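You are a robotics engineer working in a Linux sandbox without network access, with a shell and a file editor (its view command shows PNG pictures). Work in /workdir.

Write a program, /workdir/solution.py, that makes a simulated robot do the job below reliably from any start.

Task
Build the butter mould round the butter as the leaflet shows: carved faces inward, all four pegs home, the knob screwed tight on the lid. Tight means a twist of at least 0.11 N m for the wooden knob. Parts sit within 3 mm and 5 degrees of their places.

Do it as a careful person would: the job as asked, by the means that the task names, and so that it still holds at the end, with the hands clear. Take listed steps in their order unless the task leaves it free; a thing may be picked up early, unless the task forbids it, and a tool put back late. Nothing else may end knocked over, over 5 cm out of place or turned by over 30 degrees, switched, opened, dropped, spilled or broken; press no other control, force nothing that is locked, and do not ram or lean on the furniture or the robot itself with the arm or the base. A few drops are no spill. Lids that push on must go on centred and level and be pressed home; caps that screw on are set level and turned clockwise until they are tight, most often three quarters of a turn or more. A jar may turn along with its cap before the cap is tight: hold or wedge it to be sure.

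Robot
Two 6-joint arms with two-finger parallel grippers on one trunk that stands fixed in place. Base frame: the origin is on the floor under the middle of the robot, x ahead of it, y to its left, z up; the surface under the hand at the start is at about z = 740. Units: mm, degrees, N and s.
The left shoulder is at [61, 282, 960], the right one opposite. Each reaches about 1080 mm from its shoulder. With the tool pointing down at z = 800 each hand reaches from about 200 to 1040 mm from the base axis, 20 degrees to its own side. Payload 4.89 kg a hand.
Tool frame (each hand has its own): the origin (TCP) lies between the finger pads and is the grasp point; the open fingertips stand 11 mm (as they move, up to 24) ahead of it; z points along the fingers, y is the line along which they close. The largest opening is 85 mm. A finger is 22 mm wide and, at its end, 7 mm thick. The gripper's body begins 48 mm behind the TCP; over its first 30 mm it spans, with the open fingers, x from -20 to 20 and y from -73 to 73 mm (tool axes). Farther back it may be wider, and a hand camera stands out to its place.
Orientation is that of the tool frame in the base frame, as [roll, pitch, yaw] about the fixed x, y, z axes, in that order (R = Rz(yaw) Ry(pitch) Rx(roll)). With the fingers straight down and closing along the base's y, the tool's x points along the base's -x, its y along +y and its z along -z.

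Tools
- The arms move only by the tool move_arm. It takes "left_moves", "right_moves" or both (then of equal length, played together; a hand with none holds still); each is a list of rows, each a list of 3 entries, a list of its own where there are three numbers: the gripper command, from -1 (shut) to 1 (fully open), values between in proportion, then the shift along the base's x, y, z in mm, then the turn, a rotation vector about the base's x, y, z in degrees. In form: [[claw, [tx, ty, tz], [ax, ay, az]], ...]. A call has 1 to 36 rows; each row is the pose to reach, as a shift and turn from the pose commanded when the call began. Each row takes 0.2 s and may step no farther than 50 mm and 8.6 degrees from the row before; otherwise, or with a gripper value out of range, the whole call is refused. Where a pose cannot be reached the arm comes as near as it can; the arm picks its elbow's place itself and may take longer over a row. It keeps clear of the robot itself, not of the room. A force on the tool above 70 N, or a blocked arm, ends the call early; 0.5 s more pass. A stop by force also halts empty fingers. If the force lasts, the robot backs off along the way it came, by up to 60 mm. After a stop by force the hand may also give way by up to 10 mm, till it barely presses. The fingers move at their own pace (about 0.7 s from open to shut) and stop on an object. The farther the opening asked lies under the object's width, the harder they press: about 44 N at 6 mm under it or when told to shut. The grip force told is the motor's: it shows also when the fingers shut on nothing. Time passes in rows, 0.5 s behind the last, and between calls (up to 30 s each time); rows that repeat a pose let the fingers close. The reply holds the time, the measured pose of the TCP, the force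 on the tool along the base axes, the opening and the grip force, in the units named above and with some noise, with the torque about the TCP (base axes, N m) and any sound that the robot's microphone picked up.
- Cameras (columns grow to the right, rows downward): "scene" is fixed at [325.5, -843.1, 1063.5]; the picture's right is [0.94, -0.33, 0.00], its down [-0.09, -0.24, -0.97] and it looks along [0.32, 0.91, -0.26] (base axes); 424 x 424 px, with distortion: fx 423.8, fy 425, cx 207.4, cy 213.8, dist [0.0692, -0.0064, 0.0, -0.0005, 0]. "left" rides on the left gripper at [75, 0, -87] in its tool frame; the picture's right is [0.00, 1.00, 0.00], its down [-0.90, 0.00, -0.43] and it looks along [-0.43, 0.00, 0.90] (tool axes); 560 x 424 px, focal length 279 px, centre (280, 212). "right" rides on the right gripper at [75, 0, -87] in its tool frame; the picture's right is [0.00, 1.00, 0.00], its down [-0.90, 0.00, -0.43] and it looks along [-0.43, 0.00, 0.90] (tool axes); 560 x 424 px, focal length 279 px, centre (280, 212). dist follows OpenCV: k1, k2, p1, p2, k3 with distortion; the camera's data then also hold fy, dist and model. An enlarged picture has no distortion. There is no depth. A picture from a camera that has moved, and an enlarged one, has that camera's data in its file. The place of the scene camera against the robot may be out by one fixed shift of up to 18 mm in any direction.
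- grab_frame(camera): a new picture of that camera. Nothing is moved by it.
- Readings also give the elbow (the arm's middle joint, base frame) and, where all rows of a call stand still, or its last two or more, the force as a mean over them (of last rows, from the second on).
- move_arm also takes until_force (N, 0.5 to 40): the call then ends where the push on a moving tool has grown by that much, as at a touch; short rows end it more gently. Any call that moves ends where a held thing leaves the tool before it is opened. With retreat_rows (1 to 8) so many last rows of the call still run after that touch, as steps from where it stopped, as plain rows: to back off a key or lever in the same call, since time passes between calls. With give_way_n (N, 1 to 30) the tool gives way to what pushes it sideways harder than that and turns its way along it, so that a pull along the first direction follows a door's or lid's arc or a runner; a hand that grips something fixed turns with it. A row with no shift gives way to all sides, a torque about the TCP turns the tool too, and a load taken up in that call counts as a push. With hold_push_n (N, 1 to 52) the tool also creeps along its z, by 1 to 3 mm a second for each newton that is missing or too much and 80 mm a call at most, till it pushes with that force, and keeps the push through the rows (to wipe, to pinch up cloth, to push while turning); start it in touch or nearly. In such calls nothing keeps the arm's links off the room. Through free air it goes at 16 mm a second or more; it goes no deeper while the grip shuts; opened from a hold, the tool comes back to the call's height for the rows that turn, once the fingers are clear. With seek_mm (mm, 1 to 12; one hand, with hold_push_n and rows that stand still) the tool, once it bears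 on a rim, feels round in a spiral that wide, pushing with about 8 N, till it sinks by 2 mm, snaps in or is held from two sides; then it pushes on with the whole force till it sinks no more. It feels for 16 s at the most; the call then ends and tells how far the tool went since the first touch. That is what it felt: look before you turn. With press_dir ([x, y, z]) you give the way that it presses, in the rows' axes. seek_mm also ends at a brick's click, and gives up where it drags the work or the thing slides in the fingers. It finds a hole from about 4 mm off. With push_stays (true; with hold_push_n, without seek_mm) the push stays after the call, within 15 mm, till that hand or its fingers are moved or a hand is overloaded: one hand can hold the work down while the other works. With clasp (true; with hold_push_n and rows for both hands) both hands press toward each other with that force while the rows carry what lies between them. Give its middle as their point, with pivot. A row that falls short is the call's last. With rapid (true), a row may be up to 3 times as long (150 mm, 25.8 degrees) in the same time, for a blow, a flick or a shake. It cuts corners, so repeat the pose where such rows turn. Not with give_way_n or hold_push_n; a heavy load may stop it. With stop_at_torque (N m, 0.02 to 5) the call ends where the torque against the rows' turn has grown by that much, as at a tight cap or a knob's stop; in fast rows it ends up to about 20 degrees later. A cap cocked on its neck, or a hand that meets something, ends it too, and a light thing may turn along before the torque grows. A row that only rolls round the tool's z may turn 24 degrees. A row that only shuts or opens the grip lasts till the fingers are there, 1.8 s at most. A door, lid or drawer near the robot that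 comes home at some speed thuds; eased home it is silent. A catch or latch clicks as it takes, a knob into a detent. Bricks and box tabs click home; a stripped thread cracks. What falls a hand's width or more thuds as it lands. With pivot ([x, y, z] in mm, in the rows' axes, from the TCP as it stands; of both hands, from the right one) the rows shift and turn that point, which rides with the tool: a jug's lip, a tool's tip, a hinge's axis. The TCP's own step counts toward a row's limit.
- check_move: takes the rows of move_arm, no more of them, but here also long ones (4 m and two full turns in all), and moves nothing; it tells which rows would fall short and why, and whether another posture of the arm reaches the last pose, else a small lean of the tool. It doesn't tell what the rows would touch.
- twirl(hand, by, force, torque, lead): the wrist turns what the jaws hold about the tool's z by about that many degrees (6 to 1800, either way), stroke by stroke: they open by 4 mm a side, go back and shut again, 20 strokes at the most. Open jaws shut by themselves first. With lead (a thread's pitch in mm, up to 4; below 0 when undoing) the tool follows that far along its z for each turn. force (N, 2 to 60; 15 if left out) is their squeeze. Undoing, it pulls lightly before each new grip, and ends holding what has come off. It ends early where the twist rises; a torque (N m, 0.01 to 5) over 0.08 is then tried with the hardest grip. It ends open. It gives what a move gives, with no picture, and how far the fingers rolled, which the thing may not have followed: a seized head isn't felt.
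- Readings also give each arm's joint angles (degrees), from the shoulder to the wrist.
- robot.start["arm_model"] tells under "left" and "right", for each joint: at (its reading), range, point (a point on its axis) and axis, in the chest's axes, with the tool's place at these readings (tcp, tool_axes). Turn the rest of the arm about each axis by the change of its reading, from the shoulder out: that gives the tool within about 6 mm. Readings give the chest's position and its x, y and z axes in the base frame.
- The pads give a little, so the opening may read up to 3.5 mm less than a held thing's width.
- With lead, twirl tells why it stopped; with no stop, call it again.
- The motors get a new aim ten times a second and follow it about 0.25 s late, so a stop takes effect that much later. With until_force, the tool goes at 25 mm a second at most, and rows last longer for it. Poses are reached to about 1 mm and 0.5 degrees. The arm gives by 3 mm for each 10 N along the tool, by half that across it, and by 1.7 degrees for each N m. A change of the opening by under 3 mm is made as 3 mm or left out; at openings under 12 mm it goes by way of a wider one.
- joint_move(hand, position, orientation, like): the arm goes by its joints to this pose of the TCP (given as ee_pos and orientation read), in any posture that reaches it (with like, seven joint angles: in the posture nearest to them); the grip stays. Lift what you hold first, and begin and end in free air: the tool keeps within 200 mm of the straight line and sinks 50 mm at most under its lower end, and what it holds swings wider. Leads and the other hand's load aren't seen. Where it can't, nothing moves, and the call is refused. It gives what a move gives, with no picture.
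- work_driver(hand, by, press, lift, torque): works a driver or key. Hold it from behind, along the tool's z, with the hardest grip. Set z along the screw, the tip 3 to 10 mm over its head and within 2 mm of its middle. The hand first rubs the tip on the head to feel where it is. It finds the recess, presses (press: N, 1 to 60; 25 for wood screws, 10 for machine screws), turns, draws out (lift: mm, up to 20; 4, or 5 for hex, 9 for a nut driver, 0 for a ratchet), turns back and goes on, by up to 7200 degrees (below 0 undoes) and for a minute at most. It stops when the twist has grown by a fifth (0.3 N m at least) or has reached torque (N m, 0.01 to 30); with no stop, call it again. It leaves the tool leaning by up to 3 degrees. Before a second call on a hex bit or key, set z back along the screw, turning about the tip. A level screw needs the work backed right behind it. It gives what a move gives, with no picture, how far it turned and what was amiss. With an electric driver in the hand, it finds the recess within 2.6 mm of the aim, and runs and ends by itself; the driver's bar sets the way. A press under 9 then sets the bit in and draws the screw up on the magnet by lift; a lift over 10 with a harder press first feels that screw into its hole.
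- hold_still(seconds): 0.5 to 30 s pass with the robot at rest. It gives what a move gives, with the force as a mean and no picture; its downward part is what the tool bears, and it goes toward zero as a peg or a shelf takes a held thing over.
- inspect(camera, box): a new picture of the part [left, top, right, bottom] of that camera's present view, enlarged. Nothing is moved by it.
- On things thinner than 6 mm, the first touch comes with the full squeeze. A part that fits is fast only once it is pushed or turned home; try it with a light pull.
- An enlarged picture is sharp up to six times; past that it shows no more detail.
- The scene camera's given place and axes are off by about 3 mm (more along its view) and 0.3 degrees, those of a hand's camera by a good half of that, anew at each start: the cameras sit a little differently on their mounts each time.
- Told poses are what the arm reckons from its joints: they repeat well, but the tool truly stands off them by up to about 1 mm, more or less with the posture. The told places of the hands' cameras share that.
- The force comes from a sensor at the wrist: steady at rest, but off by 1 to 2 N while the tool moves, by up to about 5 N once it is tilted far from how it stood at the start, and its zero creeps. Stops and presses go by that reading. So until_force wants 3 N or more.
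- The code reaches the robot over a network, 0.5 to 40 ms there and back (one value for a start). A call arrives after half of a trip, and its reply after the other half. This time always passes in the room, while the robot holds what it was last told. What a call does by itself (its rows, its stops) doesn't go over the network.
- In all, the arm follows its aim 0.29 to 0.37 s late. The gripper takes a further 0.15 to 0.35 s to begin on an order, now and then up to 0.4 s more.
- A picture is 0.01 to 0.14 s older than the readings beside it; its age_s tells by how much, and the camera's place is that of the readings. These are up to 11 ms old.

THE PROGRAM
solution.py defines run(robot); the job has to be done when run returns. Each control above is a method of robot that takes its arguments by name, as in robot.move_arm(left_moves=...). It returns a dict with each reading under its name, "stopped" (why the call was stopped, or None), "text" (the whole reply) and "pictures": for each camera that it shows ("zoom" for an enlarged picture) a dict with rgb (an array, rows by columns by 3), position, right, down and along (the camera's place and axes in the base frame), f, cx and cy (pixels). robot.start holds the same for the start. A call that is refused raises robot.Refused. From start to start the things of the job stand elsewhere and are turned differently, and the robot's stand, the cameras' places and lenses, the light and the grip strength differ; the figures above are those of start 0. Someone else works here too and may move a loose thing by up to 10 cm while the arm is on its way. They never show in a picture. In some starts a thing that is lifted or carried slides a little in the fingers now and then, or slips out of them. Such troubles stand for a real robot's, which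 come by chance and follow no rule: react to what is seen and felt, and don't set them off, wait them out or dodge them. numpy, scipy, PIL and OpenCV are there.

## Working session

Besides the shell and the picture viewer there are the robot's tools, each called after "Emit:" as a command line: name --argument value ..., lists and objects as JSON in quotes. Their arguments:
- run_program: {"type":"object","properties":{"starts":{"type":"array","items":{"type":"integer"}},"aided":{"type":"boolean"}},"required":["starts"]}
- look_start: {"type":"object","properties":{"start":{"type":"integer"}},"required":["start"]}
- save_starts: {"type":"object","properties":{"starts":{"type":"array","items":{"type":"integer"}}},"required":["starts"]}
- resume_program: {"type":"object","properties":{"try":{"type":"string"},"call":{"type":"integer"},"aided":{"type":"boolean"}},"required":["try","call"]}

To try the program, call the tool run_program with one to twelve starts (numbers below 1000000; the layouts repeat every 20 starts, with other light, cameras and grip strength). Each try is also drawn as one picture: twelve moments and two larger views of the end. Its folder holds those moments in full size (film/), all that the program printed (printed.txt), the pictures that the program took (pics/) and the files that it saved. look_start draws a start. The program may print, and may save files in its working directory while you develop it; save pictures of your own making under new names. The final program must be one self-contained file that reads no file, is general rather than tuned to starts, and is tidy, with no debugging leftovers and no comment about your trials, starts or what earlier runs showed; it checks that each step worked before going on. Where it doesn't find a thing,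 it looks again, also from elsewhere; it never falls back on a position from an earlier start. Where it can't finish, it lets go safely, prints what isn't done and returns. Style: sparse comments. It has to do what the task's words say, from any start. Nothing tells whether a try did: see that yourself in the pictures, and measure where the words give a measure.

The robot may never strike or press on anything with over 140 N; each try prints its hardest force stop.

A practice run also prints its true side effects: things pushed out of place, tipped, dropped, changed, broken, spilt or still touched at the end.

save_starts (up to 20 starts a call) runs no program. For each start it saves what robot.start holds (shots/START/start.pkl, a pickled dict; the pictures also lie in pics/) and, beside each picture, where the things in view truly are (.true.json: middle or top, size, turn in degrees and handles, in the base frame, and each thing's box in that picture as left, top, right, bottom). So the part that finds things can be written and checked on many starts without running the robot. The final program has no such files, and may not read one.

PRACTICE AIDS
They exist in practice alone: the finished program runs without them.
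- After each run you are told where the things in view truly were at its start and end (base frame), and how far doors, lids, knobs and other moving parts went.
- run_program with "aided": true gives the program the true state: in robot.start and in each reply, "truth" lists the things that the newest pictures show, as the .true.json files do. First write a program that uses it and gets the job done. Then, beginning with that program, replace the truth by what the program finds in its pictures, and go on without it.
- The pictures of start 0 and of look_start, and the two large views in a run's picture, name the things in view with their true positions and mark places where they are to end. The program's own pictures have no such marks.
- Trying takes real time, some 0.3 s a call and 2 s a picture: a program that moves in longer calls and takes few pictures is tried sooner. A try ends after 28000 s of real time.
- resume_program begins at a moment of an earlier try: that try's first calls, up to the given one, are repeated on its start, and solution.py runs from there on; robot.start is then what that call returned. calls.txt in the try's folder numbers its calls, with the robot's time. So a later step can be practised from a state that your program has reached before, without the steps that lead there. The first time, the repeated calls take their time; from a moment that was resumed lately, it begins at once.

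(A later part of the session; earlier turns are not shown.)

Emit:
run_program --starts '[18,19,20,21,22,23,24,25,26,27,28,29]' --aided true

```text
start 18: the program ran to its end; ended at 1492 s after 859 calls; force stops 0; side effects: none; picture: runs/035_start18/film.png
truly, at the start (base frame, mm): marble bed middle [474.0, -6.0, 756.0], turned 94.0 degrees; end board middle [466.0, -265.0, 785.0], turned 24.0 degrees; carved side middle [593.0, 234.0, 785.0], turned -89.0 degrees; end board middle [517.0, -242.0, 785.0], turned 24.0 degrees; carved side middle [649.0, 235.0, 785.0], turned -89.0 degrees; locking peg middle [640.0, -103.0, 785.0], turned -100.0 degrees; locking peg middle [632.0, -150.0, 785.0], turned -100.0 degrees; locking peg middle [624.0, -198.0, 785.0], turned -100.0 degrees; locking peg middle [616.0, -245.0, 785.0], turned -100.0 degrees; cold butter middle [459.0, 258.0, 771.0], turned -84.0 degrees; mould lid middle [691.0, -422.0, 757.0], turned 133.0 degrees; wooden knob middle [703.0, -232.0, 759.0], turned -86.0 degrees; long draining stand middle [621.0, 235.0, 750.0], turned -89.0 degrees; short draining stand middle [491.0, -253.0, 750.0], turned -66.0 degrees; peg block middle [628.0, -174.0, 760.0], turned -100.0 degrees; blue dish middle [459.0, 258.0, 746.0], turned -84.0 degrees
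truly, at the end (base frame, mm): marble bed middle [474.0, -6.0, 756.0], turned 94.0 degrees; end board middle [479.0, -74.0, 800.0], turned 94.0 degrees; carved side middle [439.0, -8.0, 800.0], turned 94.0 degrees; end board middle [470.0, 62.0, 800.0], turned 94.0 degrees; carved side middle [333.0, 641.0, 748.0], turned -45.0 degrees; locking peg middle [640.0, -103.0, 785.0], turned -100.0 degrees; locking peg middle [632.0, -150.0, 785.0], turned -100.0 degrees; locking peg middle [624.0, -198.0, 785.0], turned -100.0 degrees; locking peg middle [616.0, -245.0, 785.0], turned -100.0 degrees; cold butter middle [475.0, -5.0, 800.0], turned -86.0 degrees; mould lid middle [691.0, -422.0, 757.0], turned 133.0 degrees; wooden knob middle [703.0, -232.0, 759.0], turned -86.0 degrees; blue dish middle [459.0, 258.0, 746.0], turned -84.0 degrees; short draining stand middle [491.0, -253.0, 750.0], turned -66.0 degrees
Trying again: the carved side slipped out of the fingers
Trying again: the carved side slipped out of the fingers
Trying again: the left arm cannot reach its place
Trying again: the carved side slipped out of the fingers
Trying again: the carved side slipped out of the fingers
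Trying again: the carved side slipped out of the fingers
Trying again: the carved side slipped out of the fingers
Trying again: the carved side could not be gripped as the mould needs it
Trying again: the carved side could not be gripped as the mould needs it
Trying again: the carved side could not be gripped as the mould needs it
Trying again: the carved side slipped out of the fingers
Stopped: the carved side could not be gripped as the mould needs it
Not in place: side -1, peg +1 +1, peg +1 -1, peg -1 +1, peg -1 -1, lid, knob

start 19: the program ran to its end; ended at 1482 s after 906 calls; force stops 0; side effects: none; picture: runs/035_start19/film.png
truly, at the start (base frame, mm): marble bed middle [596.0, 3.0, 756.0], turned 126.0 degrees; end board middle [477.0, -258.0, 785.0], turned 19.0 degrees; carved side middle [648.0, 265.0, 785.0], turned -90.0 degrees; end board middle [530.0, -240.0, 785.0], turned 19.0 degrees; carved side middle [704.0, 265.0, 785.0], turned -90.0 degrees; locking peg middle [637.0, -190.0, 785.0], turned -97.0 degrees; locking peg middle [631.0, -237.0, 785.0], turned -97.0 degrees; locking peg middle [625.0, -285.0, 785.0], turned -97.0 degrees; locking peg middle [620.0, -333.0, 785.0], turned -97.0 degrees; cold butter middle [530.0, 256.0, 771.0], turned -83.0 degrees; mould lid middle [493.0, -421.0, 757.0], turned 0.0 degrees; wooden knob middle [698.0, -201.0, 759.0], turned 94.0 degrees; peg block middle [628.0, -261.0, 760.0], turned -97.0 degrees; long draining stand middle [676.0, 265.0, 750.0], turned -90.0 degrees; blue dish middle [530.0, 256.0, 746.0], turned -83.0 degrees; short draining stand middle [504.0, -249.0, 750.0], turned -71.0 degrees
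truly, at the end (base frame, mm): marble bed middle [596.0, 3.0, 756.0], turned 126.0 degrees; end board middle [636.0, -52.0, 800.0], turned 126.0 degrees; carved side middle [399.0, 461.0, 748.0], turned -45.0 degrees; end board middle [557.0, 59.0, 800.0], turned 125.0 degrees; carved side middle [567.0, -18.0, 800.0], turned 126.0 degrees; locking peg middle [637.0, -190.0, 785.0], turned -97.0 degrees; locking peg middle [631.0, -237.0, 785.0], turned -97.0 degrees; locking peg middle [625.0, -285.0, 785.0], turned -97.0 degrees; locking peg middle [620.0, -333.0, 785.0], turned -97.0 degrees; cold butter middle [595.0, 4.0, 800.0], turned -54.0 degrees; mould lid middle [493.0, -421.0, 757.0], turned 0.0 degrees; short draining stand middle [504.0, -249.0, 750.0], turned -71.0 degrees; blue dish middle [530.0, 256.0, 746.0], turned -83.0 degrees; peg block middle [628.0, -261.0, 760.0], turned -97.0 degrees
Trying again: the carved side slipped out of the fingers
Trying again: the carved side slipped out of the fingers
Trying again: the carved side could not be gripped as the mould needs it
Trying again: the carved side could not be gripped as the mould needs it
Trying again: the carved side could not be gripped as the mould needs it
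Trying again: the carved side could not be gripped as the mould needs it
Trying again: the carved side could not be gripped as the mould needs it
Trying again: the carved side could not be gripped as the mould needs it
Trying again: the carved side could not be gripped as the mould needs it
Stopped: experiment out of time
Not in place: side -1, peg +1 +1, peg +1 -1, peg -1 +1, peg -1 -1, lid, knob

start 20: the program ran to its end; ended at 1419 s after 930 calls; force stops 0; side effects: none; picture: runs/035_start20/film.png
truly, at the start (base frame, mm): marble bed middle [653.0, 62.0, 756.0], turned 68.0 degrees; end board middle [535.0, -211.0, 785.0], turned -21.0 degrees; carved side middle [724.0, 331.0, 785.0], turned -99.0 degrees; end board middle [587.0, -231.0, 785.0], turned -21.0 degrees; carved side middle [780.0, 323.0, 785.0], turned -99.0 degrees; locking peg middle [714.0, -171.0, 785.0], turned -91.0 degrees; locking peg middle [712.0, -219.0, 785.0], turned -91.0 degrees; locking peg middle [711.0, -267.0, 785.0], turned -91.0 degrees; locking peg middle [710.0, -315.0, 785.0], turned -91.0 degrees; cold butter middle [537.0, 344.0, 771.0], turned -115.0 degrees; mould lid middle [452.0, -344.0, 757.0], turned -17.0 degrees; wooden knob middle [843.0, -272.0, 759.0], turned -132.0 degrees; short draining stand middle [561.0, -221.0, 750.0], turned -111.0 degrees; peg block middle [712.0, -243.0, 760.0], turned -91.0 degrees; blue dish middle [537.0, 344.0, 746.0], turned -115.0 degrees; long draining stand middle [752.0, 327.0, 750.0], turned -99.0 degrees
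truly, at the end (base frame, mm): marble bed middle [653.0, 62.0, 756.0], turned 68.0 degrees; end board middle [679.0, 125.0, 800.0], turned -112.0 degrees; carved side middle [573.0, 641.0, 748.0], turned -45.0 degrees; end board middle [628.0, 0.0, 800.0], turned -112.0 degrees; carved side middle [781.0, 322.0, 785.0], turned -99.0 degrees; locking peg middle [714.0, -171.0, 785.0], turned -91.0 degrees; locking peg middle [712.0, -219.0, 785.0], turned -91.0 degrees; locking peg middle [711.0, -267.0, 785.0], turned -91.0 degrees; locking peg middle [710.0, -315.0, 785.0], turned -91.0 degrees; cold butter middle [654.0, 62.0, 800.0], turned -112.0 degrees; mould lid middle [452.0, -344.0, 757.0], turned -17.0 degrees; wooden knob middle [843.0, -272.0, 759.0], turned -132.0 degrees; blue dish middle [537.0, 344.0, 746.0], turned -115.0 degrees
Trying again: the carved side slipped out of the fingers
Trying again: the carved side could not be gripped as the mould needs it
Trying again: the carved side could not be gripped as the mould needs it
Trying again: the carved side could not be gripped as the mould needs it
Trying again: the carved side could not be gripped as the mould needs it
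Trying again: the carved side could not be gripped as the mould needs it
Trying again: the carved side could not be gripped as the mould needs it
Trying again: the carved side could not be gripped as the mould needs it
Trying again: the carved side could not be gripped as the mould needs it
Stopped: the carved side could not be gripped as the mould needs it
Not in place: side +1, side -1, peg +1 +1, peg +1 -1, peg -1 +1, peg -1 -1, lid, knob

start 21: the program ran to its end; ended at 1484 s after 894 calls; force stops 0; side effects: none; picture: runs/035_start21/film.png
truly, at the start (base frame, mm): marble bed middle [517.0, 21.0, 756.0], turned -31.0 degrees; end board middle [442.0, -235.0, 785.0], turned -26.0 degrees; carved side middle [622.0, 318.0, 785.0], turned -103.0 degrees; end board middle [493.0, -259.0, 785.0], turned -26.0 degrees; carved side middle [676.0, 305.0, 785.0], turned -103.0 degrees; locking peg middle [669.0, -195.0, 785.0], turned -98.0 degrees; locking peg middle [663.0, -243.0, 785.0], turned -98.0 degrees; locking peg middle [657.0, -290.0, 785.0], turned -98.0 degrees; locking peg middle [650.0, -338.0, 785.0], turned -98.0 degrees; cold butter middle [440.0, 276.0, 771.0], turned -107.0 degrees; mould lid middle [523.0, -446.0, 757.0], turned 9.0 degrees; wooden knob middle [745.0, -230.0, 759.0], turned 72.0 degrees; peg block middle [660.0, -266.0, 760.0], turned -98.0 degrees; short draining stand middle [467.0, -247.0, 750.0], turned -116.0 degrees; blue dish middle [440.0, 276.0, 746.0], turned -107.0 degrees; long draining stand middle [649.0, 311.0, 750.0], turned -103.0 degrees
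truly, at the end (base frame, mm): marble bed middle [517.0, 21.0, 756.0], turned -31.0 degrees; end board middle [459.0, 57.0, 800.0], turned -31.0 degrees; carved side middle [375.0, 483.0, 748.0], turned -45.0 degrees; end board middle [575.0, -14.0, 800.0], turned -31.0 degrees; carved side middle [498.0, -9.0, 800.0], turned 149.0 degrees; locking peg middle [669.0, -195.0, 785.0], turned -98.0 degrees; locking peg middle [650.0, -338.0, 785.0], turned -98.0 degrees; cold butter middle [517.0, 21.0, 800.0], turned 149.0 degrees; mould lid middle [523.0, -446.0, 757.0], turned 9.0 degrees; wooden knob middle [745.0, -230.0, 759.0], turned 72.0 degrees; blue dish middle [440.0, 276.0, 746.0], turned -107.0 degrees; short draining stand middle [467.0, -247.0, 750.0], turned -116.0 degrees; long draining stand middle [650.0, 312.0, 750.0], turned -103.0 degrees
Trying again: the carved side slipped out of the fingers
Trying again: the carved side slipped out of the fingers
Trying again: the carved side slipped out of the fingers
Trying again: the carved side could not be gripped as the mould needs it
Trying again: the carved side could not be gripped as the mould needs it
Trying again: the carved side could not be gripped as the mould needs it
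Trying again: the carved side slipped out of the fingers
Trying again: the carved side slipped out of the fingers
Trying again: the carved side could not be gripped as the mould needs it
Trying again: the carved side could not be gripped as the mould needs it
Stopped: experiment out of time
Not in place: side -1, peg +1 +1, peg +1 -1, peg -1 +1, peg -1 -1, lid, knob

start 22: the program ran to its end; ended at 1331 s after 611 calls; force stops 0; side effects: none; picture: runs/035_start22/film.png
truly, at the start (base frame, mm): marble bed middle [726.0, 20.0, 756.0], turned 172.0 degrees; end board middle [614.0, -246.0, 785.0], turned -23.0 degrees; carved side middle [718.0, 310.0, 785.0], turned -96.0 degrees; end board middle [666.0, -267.0, 785.0], turned -23.0 degrees; carved side middle [774.0, 304.0, 785.0], turned -96.0 degrees; locking peg middle [810.0, -136.0, 785.0], turned -90.0 degrees; locking peg middle [810.0, -184.0, 785.0], turned -90.0 degrees; locking peg middle [809.0, -232.0, 785.0], turned -90.0 degrees; locking peg middle [809.0, -280.0, 785.0], turned -90.0 degrees; cold butter middle [616.0, 227.0, 771.0], turned -96.0 degrees; mould lid middle [841.0, -431.0, 757.0], turned 90.0 degrees; wooden knob middle [663.0, -479.0, 759.0], turned 74.0 degrees; short draining stand middle [640.0, -256.0, 750.0], turned -113.0 degrees; peg block middle [810.0, -208.0, 760.0], turned -90.0 degrees; blue dish middle [616.0, 227.0, 746.0], turned -96.0 degrees; long draining stand middle [746.0, 307.0, 750.0], turned -96.0 degrees
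truly, at the end (base frame, mm): marble bed middle [726.0, 20.0, 756.0], turned 172.0 degrees; end board middle [795.0, 21.0, 800.0], turned -7.0 degrees; carved side middle [721.0, -21.0, 800.0], turned 173.0 degrees; end board middle [659.0, 25.0, 800.0], turned -7.0 degrees; carved side middle [732.0, 62.0, 800.0], turned -3.0 degrees; locking peg middle [801.0, 71.0, 820.0], turned -3.0 degrees; locking peg middle [701.0, -277.0, 746.0], turned 159.0 degrees; locking peg middle [490.0, -334.0, 751.0], turned 0.0 degrees; locking peg middle [788.0, -57.0, 801.0], turned 173.0 degrees; cold butter middle [724.0, 14.0, 800.0], turned -8.0 degrees; mould lid middle [841.0, -431.0, 757.0], turned 90.0 degrees; wooden knob middle [663.0, -479.0, 759.0], turned 74.0 degrees
Trying again: the peg slipped out of the fingers
Trying again: the peg slipped out of the fingers
Trying again: the peg slipped out of the fingers
Trying again: the right arm cannot reach its place
Trying again: the peg does not go into its place
Stopped: experiment out of time
Not in place: end +1, butter, side +1, side -1, peg +1 +1, peg +1 -1, peg -1 +1, lid, knob

start 23: the program ran to its end; ended at 1479 s after 589 calls; force stops 0; side effects: none; picture: runs/035_start23/film.png
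truly, at the start (base frame, mm): marble bed middle [602.0, -17.0, 756.0], turned 11.0 degrees; end board middle [638.0, -227.0, 785.0], turned -17.0 degrees; carved side middle [694.0, 296.0, 785.0], turned -79.0 degrees; end board middle [691.0, -243.0, 785.0], turned -17.0 degrees; carved side middle [749.0, 307.0, 785.0], turned -79.0 degrees; locking peg middle [766.0, -179.0, 785.0], turned -90.0 degrees; locking peg middle [766.0, -227.0, 785.0], turned -90.0 degrees; locking peg middle [765.0, -275.0, 785.0], turned -90.0 degrees; locking peg middle [765.0, -323.0, 785.0], turned -90.0 degrees; cold butter middle [561.0, 194.0, 771.0], turned -88.0 degrees; mould lid middle [542.0, -242.0, 757.0], turned 71.0 degrees; wooden knob middle [566.0, -412.0, 759.0], turned -86.0 degrees; long draining stand middle [722.0, 302.0, 750.0], turned -79.0 degrees; blue dish middle [561.0, 194.0, 746.0], turned -88.0 degrees; short draining stand middle [665.0, -235.0, 750.0], turned -107.0 degrees; leaflet middle [931.0, -6.0, 873.0], turned -83.0 degrees
truly, at the end (base frame, mm): marble bed middle [602.0, -17.0, 756.0], turned 11.0 degrees; end board middle [536.0, -31.0, 800.0], turned 12.0 degrees; carved side middle [595.0, 19.0, 800.0], turned 12.0 degrees; end board middle [669.0, -3.0, 800.0], turned 12.0 degrees; carved side middle [610.0, -53.0, 800.0], turned -168.0 degrees; locking peg middle [658.0, 47.0, 819.0], turned -169.0 degrees; locking peg middle [679.0, -52.0, 819.0], turned -168.0 degrees; locking peg middle [890.0, -232.0, 748.0], turned 115.0 degrees; locking peg middle [547.0, -81.0, 819.0], turned 11.0 degrees; cold butter middle [602.0, -17.0, 800.0], turned 11.0 degrees; mould lid middle [542.0, -242.0, 757.0], turned 71.0 degrees; wooden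 knob middle [566.0, -412.0, 759.0], turned -86.0 degrees
Trying again: the peg slipped out of the fingers
Trying again: the peg slipped out of the fingers
Trying again: the peg slipped out of the fingers
Stopped: no peg was found that a hand can get
Not in place: peg -1 +1, lid, knob

start 24: the program ran to its end; ended at 1340 s after 625 calls; force stops 0; side effects: none; picture: runs/035_start24/film.png
truly, at the start (base frame, mm): marble bed middle [553.0, 5.0, 756.0], turned -29.0 degrees; end board middle [442.0, -236.0, 785.0], turned 0.0 degrees; carved side middle [598.0, 273.0, 785.0], turned -110.0 degrees; end board middle [498.0, -236.0, 785.0], turned 0.0 degrees; carved side middle [651.0, 254.0, 785.0], turned -110.0 degrees; locking peg middle [706.0, -183.0, 785.0], turned -88.0 degrees; locking peg middle [707.0, -231.0, 785.0], turned -88.0 degrees; locking peg middle [708.0, -279.0, 785.0], turned -88.0 degrees; locking peg middle [710.0, -327.0, 785.0], turned -88.0 degrees; cold butter middle [409.0, 250.0, 771.0], turned -78.0 degrees; mould lid middle [551.0, -387.0, 757.0], turned -11.0 degrees; wooden knob middle [757.0, -484.0, 759.0], turned 177.0 degrees; long draining stand middle [625.0, 263.0, 750.0], turned -110.0 degrees; short draining stand middle [470.0, -236.0, 750.0], turned -90.0 degrees; peg block middle [708.0, -255.0, 760.0], turned -88.0 degrees; blue dish middle [409.0, 250.0, 746.0], turned -78.0 degrees
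truly, at the end (base frame, mm): marble bed middle [553.0, 5.0, 756.0], turned -29.0 degrees; end board middle [493.0, 38.0, 800.0], turned -28.0 degrees; carved side middle [535.0, -29.0, 800.0], turned 151.0 degrees; end board middle [617.0, -18.0, 800.0], turned -27.0 degrees; carved side middle [572.0, 43.0, 800.0], turned -24.0 degrees; locking peg middle [641.0, 27.0, 819.0], turned -25.0 degrees; locking peg middle [517.0, 83.0, 819.0], turned 156.0 degrees; locking peg middle [745.0, -164.0, 751.0], turned -79.0 degrees; locking peg middle [339.0, -341.0, 746.0], turned 89.0 degrees; cold butter middle [552.0, 4.0, 800.0], turned -29.0 degrees; mould lid middle [551.0, -387.0, 757.0], turned -11.0 degrees; wooden knob middle [757.0, -484.0, 759.0], turned 177.0 degrees; blue dish middle [409.0, 250.0, 746.0], turned -78.0 degrees; short draining stand middle [470.0, -236.0, 750.0], turned -90.0 degrees
Trying again: the end board slipped out of the fingers
Trying again: the peg slipped out of the fingers
Trying again: the peg slipped out of the fingers
Trying again: the peg slipped out of the fingers
Trying again: the peg slipped out of the fingers
Trying again: the peg is not in its place
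Trying again: the peg does not go into its place
Stopped: experiment out of time
Not in place: end -1, side -1, peg +1 +1, peg -1 +1, peg -1 -1, lid, knob

start 25: the program ran to its end; ended at 1117 s after 527 calls; force stops 0; side effects: none; picture: runs/035_start25/film.png
truly, at the start (base frame, mm): marble bed middle [707.0, 112.0, 756.0], turned -12.0 degrees; end board middle [532.0, -132.0, 785.0], turned -12.0 degrees; carved side middle [728.0, 417.0, 785.0], turned -86.0 degrees; end board middle [587.0, -143.0, 785.0], turned -12.0 degrees; carved side middle [784.0, 421.0, 785.0], turned -86.0 degrees; locking peg middle [788.0, -85.0, 785.0], turned -96.0 degrees; locking peg middle [782.0, -133.0, 785.0], turned -96.0 degrees; locking peg middle [777.0, -180.0, 785.0], turned -96.0 degrees; locking peg middle [772.0, -228.0, 785.0], turned -96.0 degrees; cold butter middle [628.0, 381.0, 771.0], turned -88.0 degrees; mould lid middle [681.0, -313.0, 757.0], turned 0.0 degrees; wooden knob middle [553.0, -255.0, 759.0], turned -122.0 degrees; short draining stand middle [559.0, -137.0, 750.0], turned -102.0 degrees; blue dish middle [628.0, 381.0, 746.0], turned -88.0 degrees; long draining stand middle [756.0, 419.0, 750.0], turned -86.0 degrees; peg block middle [780.0, -156.0, 760.0], turned -96.0 degrees
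truly, at the end (base frame, mm): marble bed middle [707.0, 112.0, 756.0], turned -12.0 degrees; end board middle [774.0, 98.0, 800.0], turned -12.0 degrees; carved side middle [715.0, 148.0, 800.0], turned -12.0 degrees; end board middle [641.0, 126.0, 800.0], turned -12.0 degrees; carved side middle [700.0, 76.0, 800.0], turned 168.0 degrees; locking peg middle [630.0, 76.0, 819.0], turned 168.0 degrees; locking peg middle [785.0, 148.0, 820.0], turned 168.0 degrees; locking peg middle [764.0, 49.0, 820.0], turned -12.0 degrees; locking peg middle [651.0, 176.0, 820.0], turned -12.0 degrees; cold butter middle [706.0, 113.0, 800.0], turned 168.0 degrees; mould lid middle [709.0, 113.0, 844.0], turned -13.0 degrees; wooden knob middle [709.0, 113.0, 876.0], turned 135.0 degrees; blue dish middle [628.0, 381.0, 746.0], turned -88.0 degrees
Trying again: the peg slipped out of the fingers
Trying again: the peg slipped out of the fingers
Trying again: the knob does not screw down tight
Stopped: experiment ends at twirl
Not in place: knob

start 26: the program ran to its end; ended at 659 s after 325 calls; force stops 0; side effects: none; picture: runs/035_start26/film.png
truly, at the start (base frame, mm): marble bed middle [580.0, 10.0, 756.0], turned -26.0 degrees; end board middle [531.0, -275.0, 785.0], turned 25.0 degrees; carved side middle [655.0, 279.0, 785.0], turned -97.0 degrees; end board middle [581.0, -251.0, 785.0], turned 25.0 degrees; carved side middle [711.0, 272.0, 785.0], turned -97.0 degrees; locking peg middle [667.0, -194.0, 785.0], turned -87.0 degrees; locking peg middle [669.0, -242.0, 785.0], turned -87.0 degrees; locking peg middle [672.0, -290.0, 785.0], turned -87.0 degrees; locking peg middle [674.0, -338.0, 785.0], turned -87.0 degrees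; cold butter middle [486.0, 251.0, 771.0], turned -121.0 degrees; mould lid middle [860.0, -371.0, 757.0], turned -38.0 degrees; wooden knob middle [596.0, -490.0, 759.0], turned 48.0 degrees; short draining stand middle [556.0, -263.0, 750.0], turned -65.0 degrees; blue dish middle [486.0, 251.0, 746.0], turned -121.0 degrees; peg block middle [670.0, -266.0, 760.0], turned -87.0 degrees; long draining stand middle [683.0, 275.0, 750.0], turned -97.0 degrees
truly, at the end (base frame, mm): marble bed middle [580.0, 10.0, 756.0], turned -26.0 degrees; end board middle [519.0, 39.0, 800.0], turned -25.0 degrees; carved side middle [655.0, 279.0, 785.0], turned -97.0 degrees; end board middle [642.0, -20.0, 800.0], turned 154.0 degrees; carved side middle [711.0, 272.0, 785.0], turned -97.0 degrees; locking peg middle [673.0, -207.0, 785.0], turned -89.0 degrees; locking peg middle [672.0, -251.0, 785.0], turned -86.0 degrees; locking peg middle [673.0, -298.0, 785.0], turned -88.0 degrees; locking peg middle [674.0, -346.0, 785.0], turned -89.0 degrees; cold butter middle [580.0, 10.0, 800.0], turned 154.0 degrees; mould lid middle [860.0, -371.0, 757.0], turned -38.0 degrees; wooden knob middle [535.0, -621.0, 759.0], turned 95.0 degrees; blue dish middle [486.0, 252.0, 746.0], turned -121.0 degrees; short draining stand middle [538.0, -272.0, 750.0], turned -58.0 degrees
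Trying again: the end board slipped out of the fingers
Trying again: the end board slipped out of the fingers
Trying again: the fingers did not get round the end board
Trying again: the butter slipped out of the fingers
Trying again: the knob slipped out of the fingers
Stopped: experiment ends
Not in place: side +1, side -1, peg +1 +1, peg +1 -1, peg -1 +1, peg -1 -1, lid, knob

start 27: the program ran to its end; ended at 525 s after 253 calls; force stops 0; side effects: none; picture: runs/035_start27/film.png
truly, at the start (base frame, mm): marble bed middle [528.0, -32.0, 756.0], turned -174.0 degrees; end board middle [488.0, -270.0, 785.0], turned -13.0 degrees; carved side middle [661.0, 199.0, 785.0], turned -88.0 degrees; end board middle [543.0, -282.0, 785.0], turned -13.0 degrees; carved side middle [717.0, 200.0, 785.0], turned -88.0 degrees; locking peg middle [633.0, -283.0, 785.0], turned -80.0 degrees; locking peg middle [642.0, -331.0, 785.0], turned -80.0 degrees; locking peg middle [650.0, -378.0, 785.0], turned -80.0 degrees; locking peg middle [659.0, -425.0, 785.0], turned -80.0 degrees; cold butter middle [558.0, 223.0, 771.0], turned -90.0 degrees; mould lid middle [778.0, -528.0, 757.0], turned -44.0 degrees; wooden knob middle [806.0, -207.0, 759.0], turned -54.0 degrees; peg block middle [646.0, -354.0, 760.0], turned -80.0 degrees; short draining stand middle [516.0, -276.0, 750.0], turned -103.0 degrees; long draining stand middle [689.0, 200.0, 750.0], turned -88.0 degrees; blue dish middle [558.0, 223.0, 746.0], turned -90.0 degrees
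truly, at the end (base frame, mm): marble bed middle [528.0, -32.0, 756.0], turned -174.0 degrees; end board middle [596.0, -25.0, 800.0], turned 5.0 degrees; carved side middle [661.0, 199.0, 785.0], turned -88.0 degrees; end board middle [460.0, -38.0, 800.0], turned -175.0 degrees; carved side middle [717.0, 200.0, 785.0], turned -88.0 degrees; locking peg middle [633.0, -283.0, 785.0], turned -80.0 degrees; locking peg middle [642.0, -331.0, 785.0], turned -80.0 degrees; locking peg middle [650.0, -378.0, 785.0], turned -80.0 degrees; locking peg middle [659.0, -425.0, 785.0], turned -80.0 degrees; cold butter middle [529.0, -31.0, 800.0], turned 5.0 degrees; mould lid middle [498.0, -580.0, 757.0], turned -45.0 degrees; wooden knob middle [806.0, -207.0, 759.0], turned -54.0 degrees; short draining stand middle [516.0, -276.0, 750.0], turned -103.0 degrees; peg block middle [646.0, -354.0, 760.0], turned -80.0 degrees
Trying again: the end board slipped out of the fingers
Trying again: the end board slipped out of the fingers
Trying again: the butter slipped out of the fingers
Trying again: the lid slipped out of the fingers
Stopped: experiment ends
Not in place: side +1, side -1, peg +1 +1, peg +1 -1, peg -1 +1, peg -1 -1, lid, knob

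start 28: the program ran to its end; ended at 644 s after 299 calls; force stops 0; side effects: none; picture: runs/035_start28/film.png
truly, at the start (base frame, mm): marble bed middle [481.0, 9.0, 756.0], turned -37.0 degrees; end board middle [535.0, -260.0, 785.0], turned -2.0 degrees; carved side middle [644.0, 306.0, 785.0], turned -100.0 degrees; end board middle [591.0, -262.0, 785.0], turned -2.0 degrees; carved side middle [699.0, 297.0, 785.0], turned -100.0 degrees; locking peg middle [682.0, -212.0, 785.0], turned -90.0 degrees; locking peg middle [682.0, -260.0, 785.0], turned -90.0 degrees; locking peg middle [682.0, -308.0, 785.0], turned -90.0 degrees; locking peg middle [682.0, -356.0, 785.0], turned -90.0 degrees; cold butter middle [512.0, 298.0, 771.0], turned -95.0 degrees; mould lid middle [394.0, -277.0, 757.0], turned -24.0 degrees; wooden knob middle [799.0, -264.0, 759.0], turned -79.0 degrees; short draining stand middle [563.0, -261.0, 750.0], turned -92.0 degrees; peg block middle [682.0, -284.0, 760.0], turned -90.0 degrees; blue dish middle [512.0, 298.0, 746.0], turned -95.0 degrees; long draining stand middle [671.0, 301.0, 750.0], turned -100.0 degrees
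truly, at the end (base frame, mm): 
Trying again: the end board slipped out of the fingers
Trying again: the end board slipped out of the fingers
Trying again: the end board slipped out of the fingers
Trying again: the end board slipped out of the fingers
Trying again: the butter slipped out of the fingers
Stopped: experiment ends
Not in place: side +1, side -1, peg +1 +1, peg +1 -1, peg -1 +1, peg -1 -1, lid, knob

start 29: the program ran to its end; ended at 866 s after 385 calls; force stops 0; side effects: bm knob on the floor; picture: runs/035_start29/film.png
truly, at the start (base frame, mm): marble bed middle [434.0, 10.0, 756.0], turned 44.0 degrees; end board middle [503.0, -271.0, 785.0], turned 16.0 degrees; carved side middle [613.0, 315.0, 785.0], turned -88.0 degrees; end board middle [557.0, -255.0, 785.0], turned 16.0 degrees; carved side middle [669.0, 317.0, 785.0], turned -88.0 degrees; locking peg middle [641.0, -140.0, 785.0], turned -77.0 degrees; locking peg middle [652.0, -187.0, 785.0], turned -77.0 degrees; locking peg middle [663.0, -234.0, 785.0], turned -77.0 degrees; locking peg middle [674.0, -280.0, 785.0], turned -77.0 degrees; cold butter middle [488.0, 280.0, 771.0], turned -104.0 degrees; mould lid middle [634.0, -463.0, 757.0], turned -122.0 degrees; wooden knob middle [850.0, -396.0, 759.0], turned -132.0 degrees; blue dish middle [488.0, 280.0, 746.0], turned -104.0 degrees; long draining stand middle [641.0, 316.0, 750.0], turned -88.0 degrees; short draining stand middle [530.0, -263.0, 750.0], turned -74.0 degrees; peg block middle [658.0, -210.0, 760.0], turned -77.0 degrees
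truly, at the end (base frame, mm): marble bed middle [434.0, 10.0, 756.0], turned 44.0 degrees; end board middle [503.0, -271.0, 785.0], turned 16.0 degrees; carved side middle [613.0, 315.0, 785.0], turned -88.0 degrees; end board middle [557.0, -255.0, 785.0], turned 16.0 degrees; carved side middle [669.0, 317.0, 785.0], turned -88.0 degrees; locking peg middle [641.0, -140.0, 785.0], turned -77.0 degrees; locking peg middle [652.0, -187.0, 785.0], turned -77.0 degrees; locking peg middle [663.0, -234.0, 785.0], turned -77.0 degrees; locking peg middle [674.0, -280.0, 785.0], turned -77.0 degrees; cold butter middle [488.0, 280.0, 771.0], turned -104.0 degrees; mould lid middle [528.0, -431.0, 757.0], turned 0.0 degrees; wooden knob middle [784.0, -1844.0, 19.0], turned -163.0 degrees; blue dish middle [488.0, 280.0, 746.0], turned -104.0 degrees; short draining stand middle [530.0, -263.0, 750.0], turned -74.0 degrees; long draining stand middle [641.0, 316.0, 750.0], turned -88.0 degrees
Trying again: the knob slipped out of the fingers
Trying again: the lid slipped out of the fingers
Trying again: the knob slipped out of the fingers
Trying again: the lid slipped out of the fingers
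Trying again: the knob slipped out of the fingers
Stopped: no knob was found that a hand can get
Not in place: end +1, end -1, butter, side +1, side -1, peg +1 +1, peg +1 -1, peg -1 +1, peg -1 -1, lid, knob
```

```bash
cd /workdir; awk '/INJECTED/{f=1} f' runs/035_start20/log.txt | cut -c1-200 | head -70
```

```text
    INJECTED DROP carved side [743.3 321.6 818.9 -98.5  15.4] call 104
Trying again: the carved side slipped out of the fingers
> add_side left 1 t=183 call 104 real 494
> survey left t=183 call 104 real 494
  view 24 t=192 call 108 left at [ 790.4  373.3 1029.7 -132.4    0.2] w 85.2 ff 0.0 f 279
  view 25 t=195 call 110 left at [ 691.9  369.5 1030.1  -42.7    0.1] w 85.2 ff 0.1 f 279
  view 26 t=199 call 112 left at [ 695.9  269.6 1029.9   47.5    0.1] w 85.2 ff 0.1 f 279
  view 27 t=202 call 114 left at [ 795.1  274.7 1030.3  137.4    0. ] w 85.2 ff 0.1 f 279
    search 0.80 0.90
    leads [748.1 328.1 751.1  81.3  24.7] err [-0.4 -0.3  0.1] yaw 0.3 tilt 25 [781.7 322.3 749.1 -98.8  11.3] err [ 1.  -0.7 -0.2] yaw 0.2 tilt 13
> choose left t=202 call 114 real 557
    plan 148 left [748.1 328.1 751.1  81.3  24.7] direct False grip 21 w 21.5 lean 60 tilt 35
    feel short -0.2  off [ 0.1 -0.3 -0.2] F [0.6, -1.0, 1.3] call 116
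  view 28 t=226 call 118 left at [703.4 246.3 844.   -8.9  35.3] w 30.0 ff 0.1 f 483
    fit SIDE   0.78/146 d [ 0.1  0.5  0.   0.  -0.   0.5] err [-0.3  0.2  0.1] yaw 0.8 tilt 25
    feel short -0.3  off [ 0.1  0.2 -0.2] F [0.6, -1.8, 1.8] call 120
    grip 0.0 -> w 21.6 ff 42.8
> set_aside left t=233 call 123 real 627
    put down at [546.8 615.1 748.  135.   90. ] hand [641.1 586.  772.3  45.   30. ]
    feel short 0.1  off [0.  0.2 0.1] F [-1.0, -0.2, -2.9] call 126
  view 29 t=247 call 128 left at [641.1 586.2 817.5  45.   29.7] w 21.6 ff 43.7 f 279
    fit SIDE   0.77/70 d [-0.   0.  -1.2  0.   0.   0. ] err [-0.  -0.5 -2. ] yaw -14.3 tilt 90
    fit SIDE   0.87/69 d [-0.7  0.   0.9  0.  -0.  -0. ] err [ 0.3 -0.2  0.2] yaw -13.9 tilt 90
    feel short 0.1  off [-0.2 -0.6  0.1] F [-1.1, -0.7, -2.9] call 130
    feel short 14.5 STOP off [-0.1 -0.4 14.5] F [-1.4, -0.7, -1.4] call 131
    grip 29.5 -> w 29.6 ff 0.1
> choose left t=256 call 133 real 698
    plan 126 left [546.8 615.1 748.  135.   90. ] direct False grip 21 w 21.5 lean 60 tilt 30
  view 30 t=258 call 135 left at [658.9 603.4 816.1  45.1  30.3] w 29.6 ff 0.2 f 483
    fit SIDE   0.94/146 d [ 0.1  0.2  0.   0.  -0.   0.1] err [0.4 0.9 0. ] yaw 0.1 tilt 90
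    feel short -0.1  off [ 0.1 -0.1 -0.1] F [-0.9, -0.2, -1.3] call 137
    grip 0.0 -> w 21.6 ff 44.2
> set_aside left t=266 call 140 real 723
    put down at [546.8 615.1 748.  135.   90. ] hand [641.  585.9 772.3  45.   30. ]
  view 31 t=269 call 143 left at [641.2 585.9 817.   45.2  30.1] w 21.6 ff 43.5 f 279
    fit SIDE   0.78/69 d [ 0.   0.   0.4  0.  -0.  -0. ] err [0.5 0.6 0.9] yaw 44.5 tilt 90
    fit SIDE   0.79/69 d [-0.1  0.  -0.1  0.  -0.8  0. ] err [0.5 0.6 0.4] yaw -6.1 tilt 90
    feel short -0.1  off [ 0.1 -0.1 -0.1] F [-1.2, -0.4, -3.3] call 145
    feel short 14.2 STOP off [ 0.2 -0.3 14.2] F [-1.0, -0.5, -0.5] call 146
    grip 29.5 -> w 29.6 ff 0.0
> choose left t=279 call 148 real 759
    plan 126 left [546.8 615.1 748.  135.   90. ] direct False grip 21 w 21.5 lean 60 tilt 30
  view 32 t=280 call 150 left at [658.4 603.9 815.9  45.1  30.2] w 29.6 ff 0.0 f 480
    fit SIDE   0.97/146 d [-0.4 -0.2  0.   0.   0.   0.2] err [-0.1  0.5  0. ] yaw 0.2 tilt 90
    feel short -0.1  off [-0.2 -0.  -0.1] F [-1.1, -0.7, -1.2] call 152
    grip 0.0 -> w 21.6 ff 43.8
> set_aside left t=288 call 155 real 784
    put down at [546.8 615.1 748.  135.   90. ] hand [640.9 585.9 772.2  45.   30. ]
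  view 33 t=292 call 158 left at [640.9 585.9 816.8  45.2  30.1] w 21.6 ff 43.6 f 279
    fit SIDE   0.84/69 d [-0.   0.  -0.7  0.   0.  -0. ] err [-0.2  0.2 -1. ] yaw -5.4 tilt 90
    fit SIDE   0.87/71 d [-0.7  0.  -0.1  0.  -1.  -0. ] err [-0.1  0.3 -0.3] yaw 0.5 tilt 90
    feel short -0.3  off [ 0.2 -0.1 -0.3] F [-1.2, -0.6, -3.0] call 160
    feel short 14.4 STOP off [ 0.3  0.2 14.4] F [-1.3, -0.2, -1.3] call 161
    grip 29.5 -> w 29.6 ff 0.0
> choose left t=301 call 163 real 826
    plan 126 left [546.8 615.1 748.  135.   90. ] direct False grip 21 w 21.5 lean 60 tilt 30
  view 34 t=302 call 165 left at [658.5 604.  816.5  45.3  30. ] w 29.6 ff 0.1 f 482
    fit SIDE   0.96/146 d [ 0.1  0.2  0.   0.  -0.   0.3] err [0.4 0.8 0. ] yaw 0.3 tilt 90
    feel short 0.2  off [0.2 0.3 0. ] F [-1.2, -0.7, -1.3] call 167
    grip 0.0 -> w 21.6 ff 43.9
> set_aside left t=310 call 170 real 853
    put down at [546.8 615.1 748.  135.   90. ] hand [641.3 586.2 772.2  45.   30. ]
  view 35 t=314 call 173 left at [641.5 586.4 817.1  45.3  30. ] w 21.6 ff 43.9 f 279
    fit SIDE   0.82/71 d [-0.   0.  -1.2  0.   0.   0. ] err [-0.1  0.1 -1.2] yaw 86.3 tilt 90
    fit SIDE   0.89/70 d [-0.5  0.   0.3 -0.   0.1  0. ] err [0.1 0.3 0.3] yaw 45.1 tilt 90
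    feel short -0.1  off [ 0.6  0.4 -0.1] F [-1.4, -0.1, -2.5] call 175
    feel short 14.6 STOP off [-0.2  0.5 14.6] F [-0.9, 0.2, -1.5] call 176
    grip 29.5 -> w 29.6 ff 0.0
> choose left t=323 call 178 real 894
    plan 126 left [546.8 615.1 748.  135.   90. ] direct False grip 21 w 21.5 lean 60 tilt 30
```

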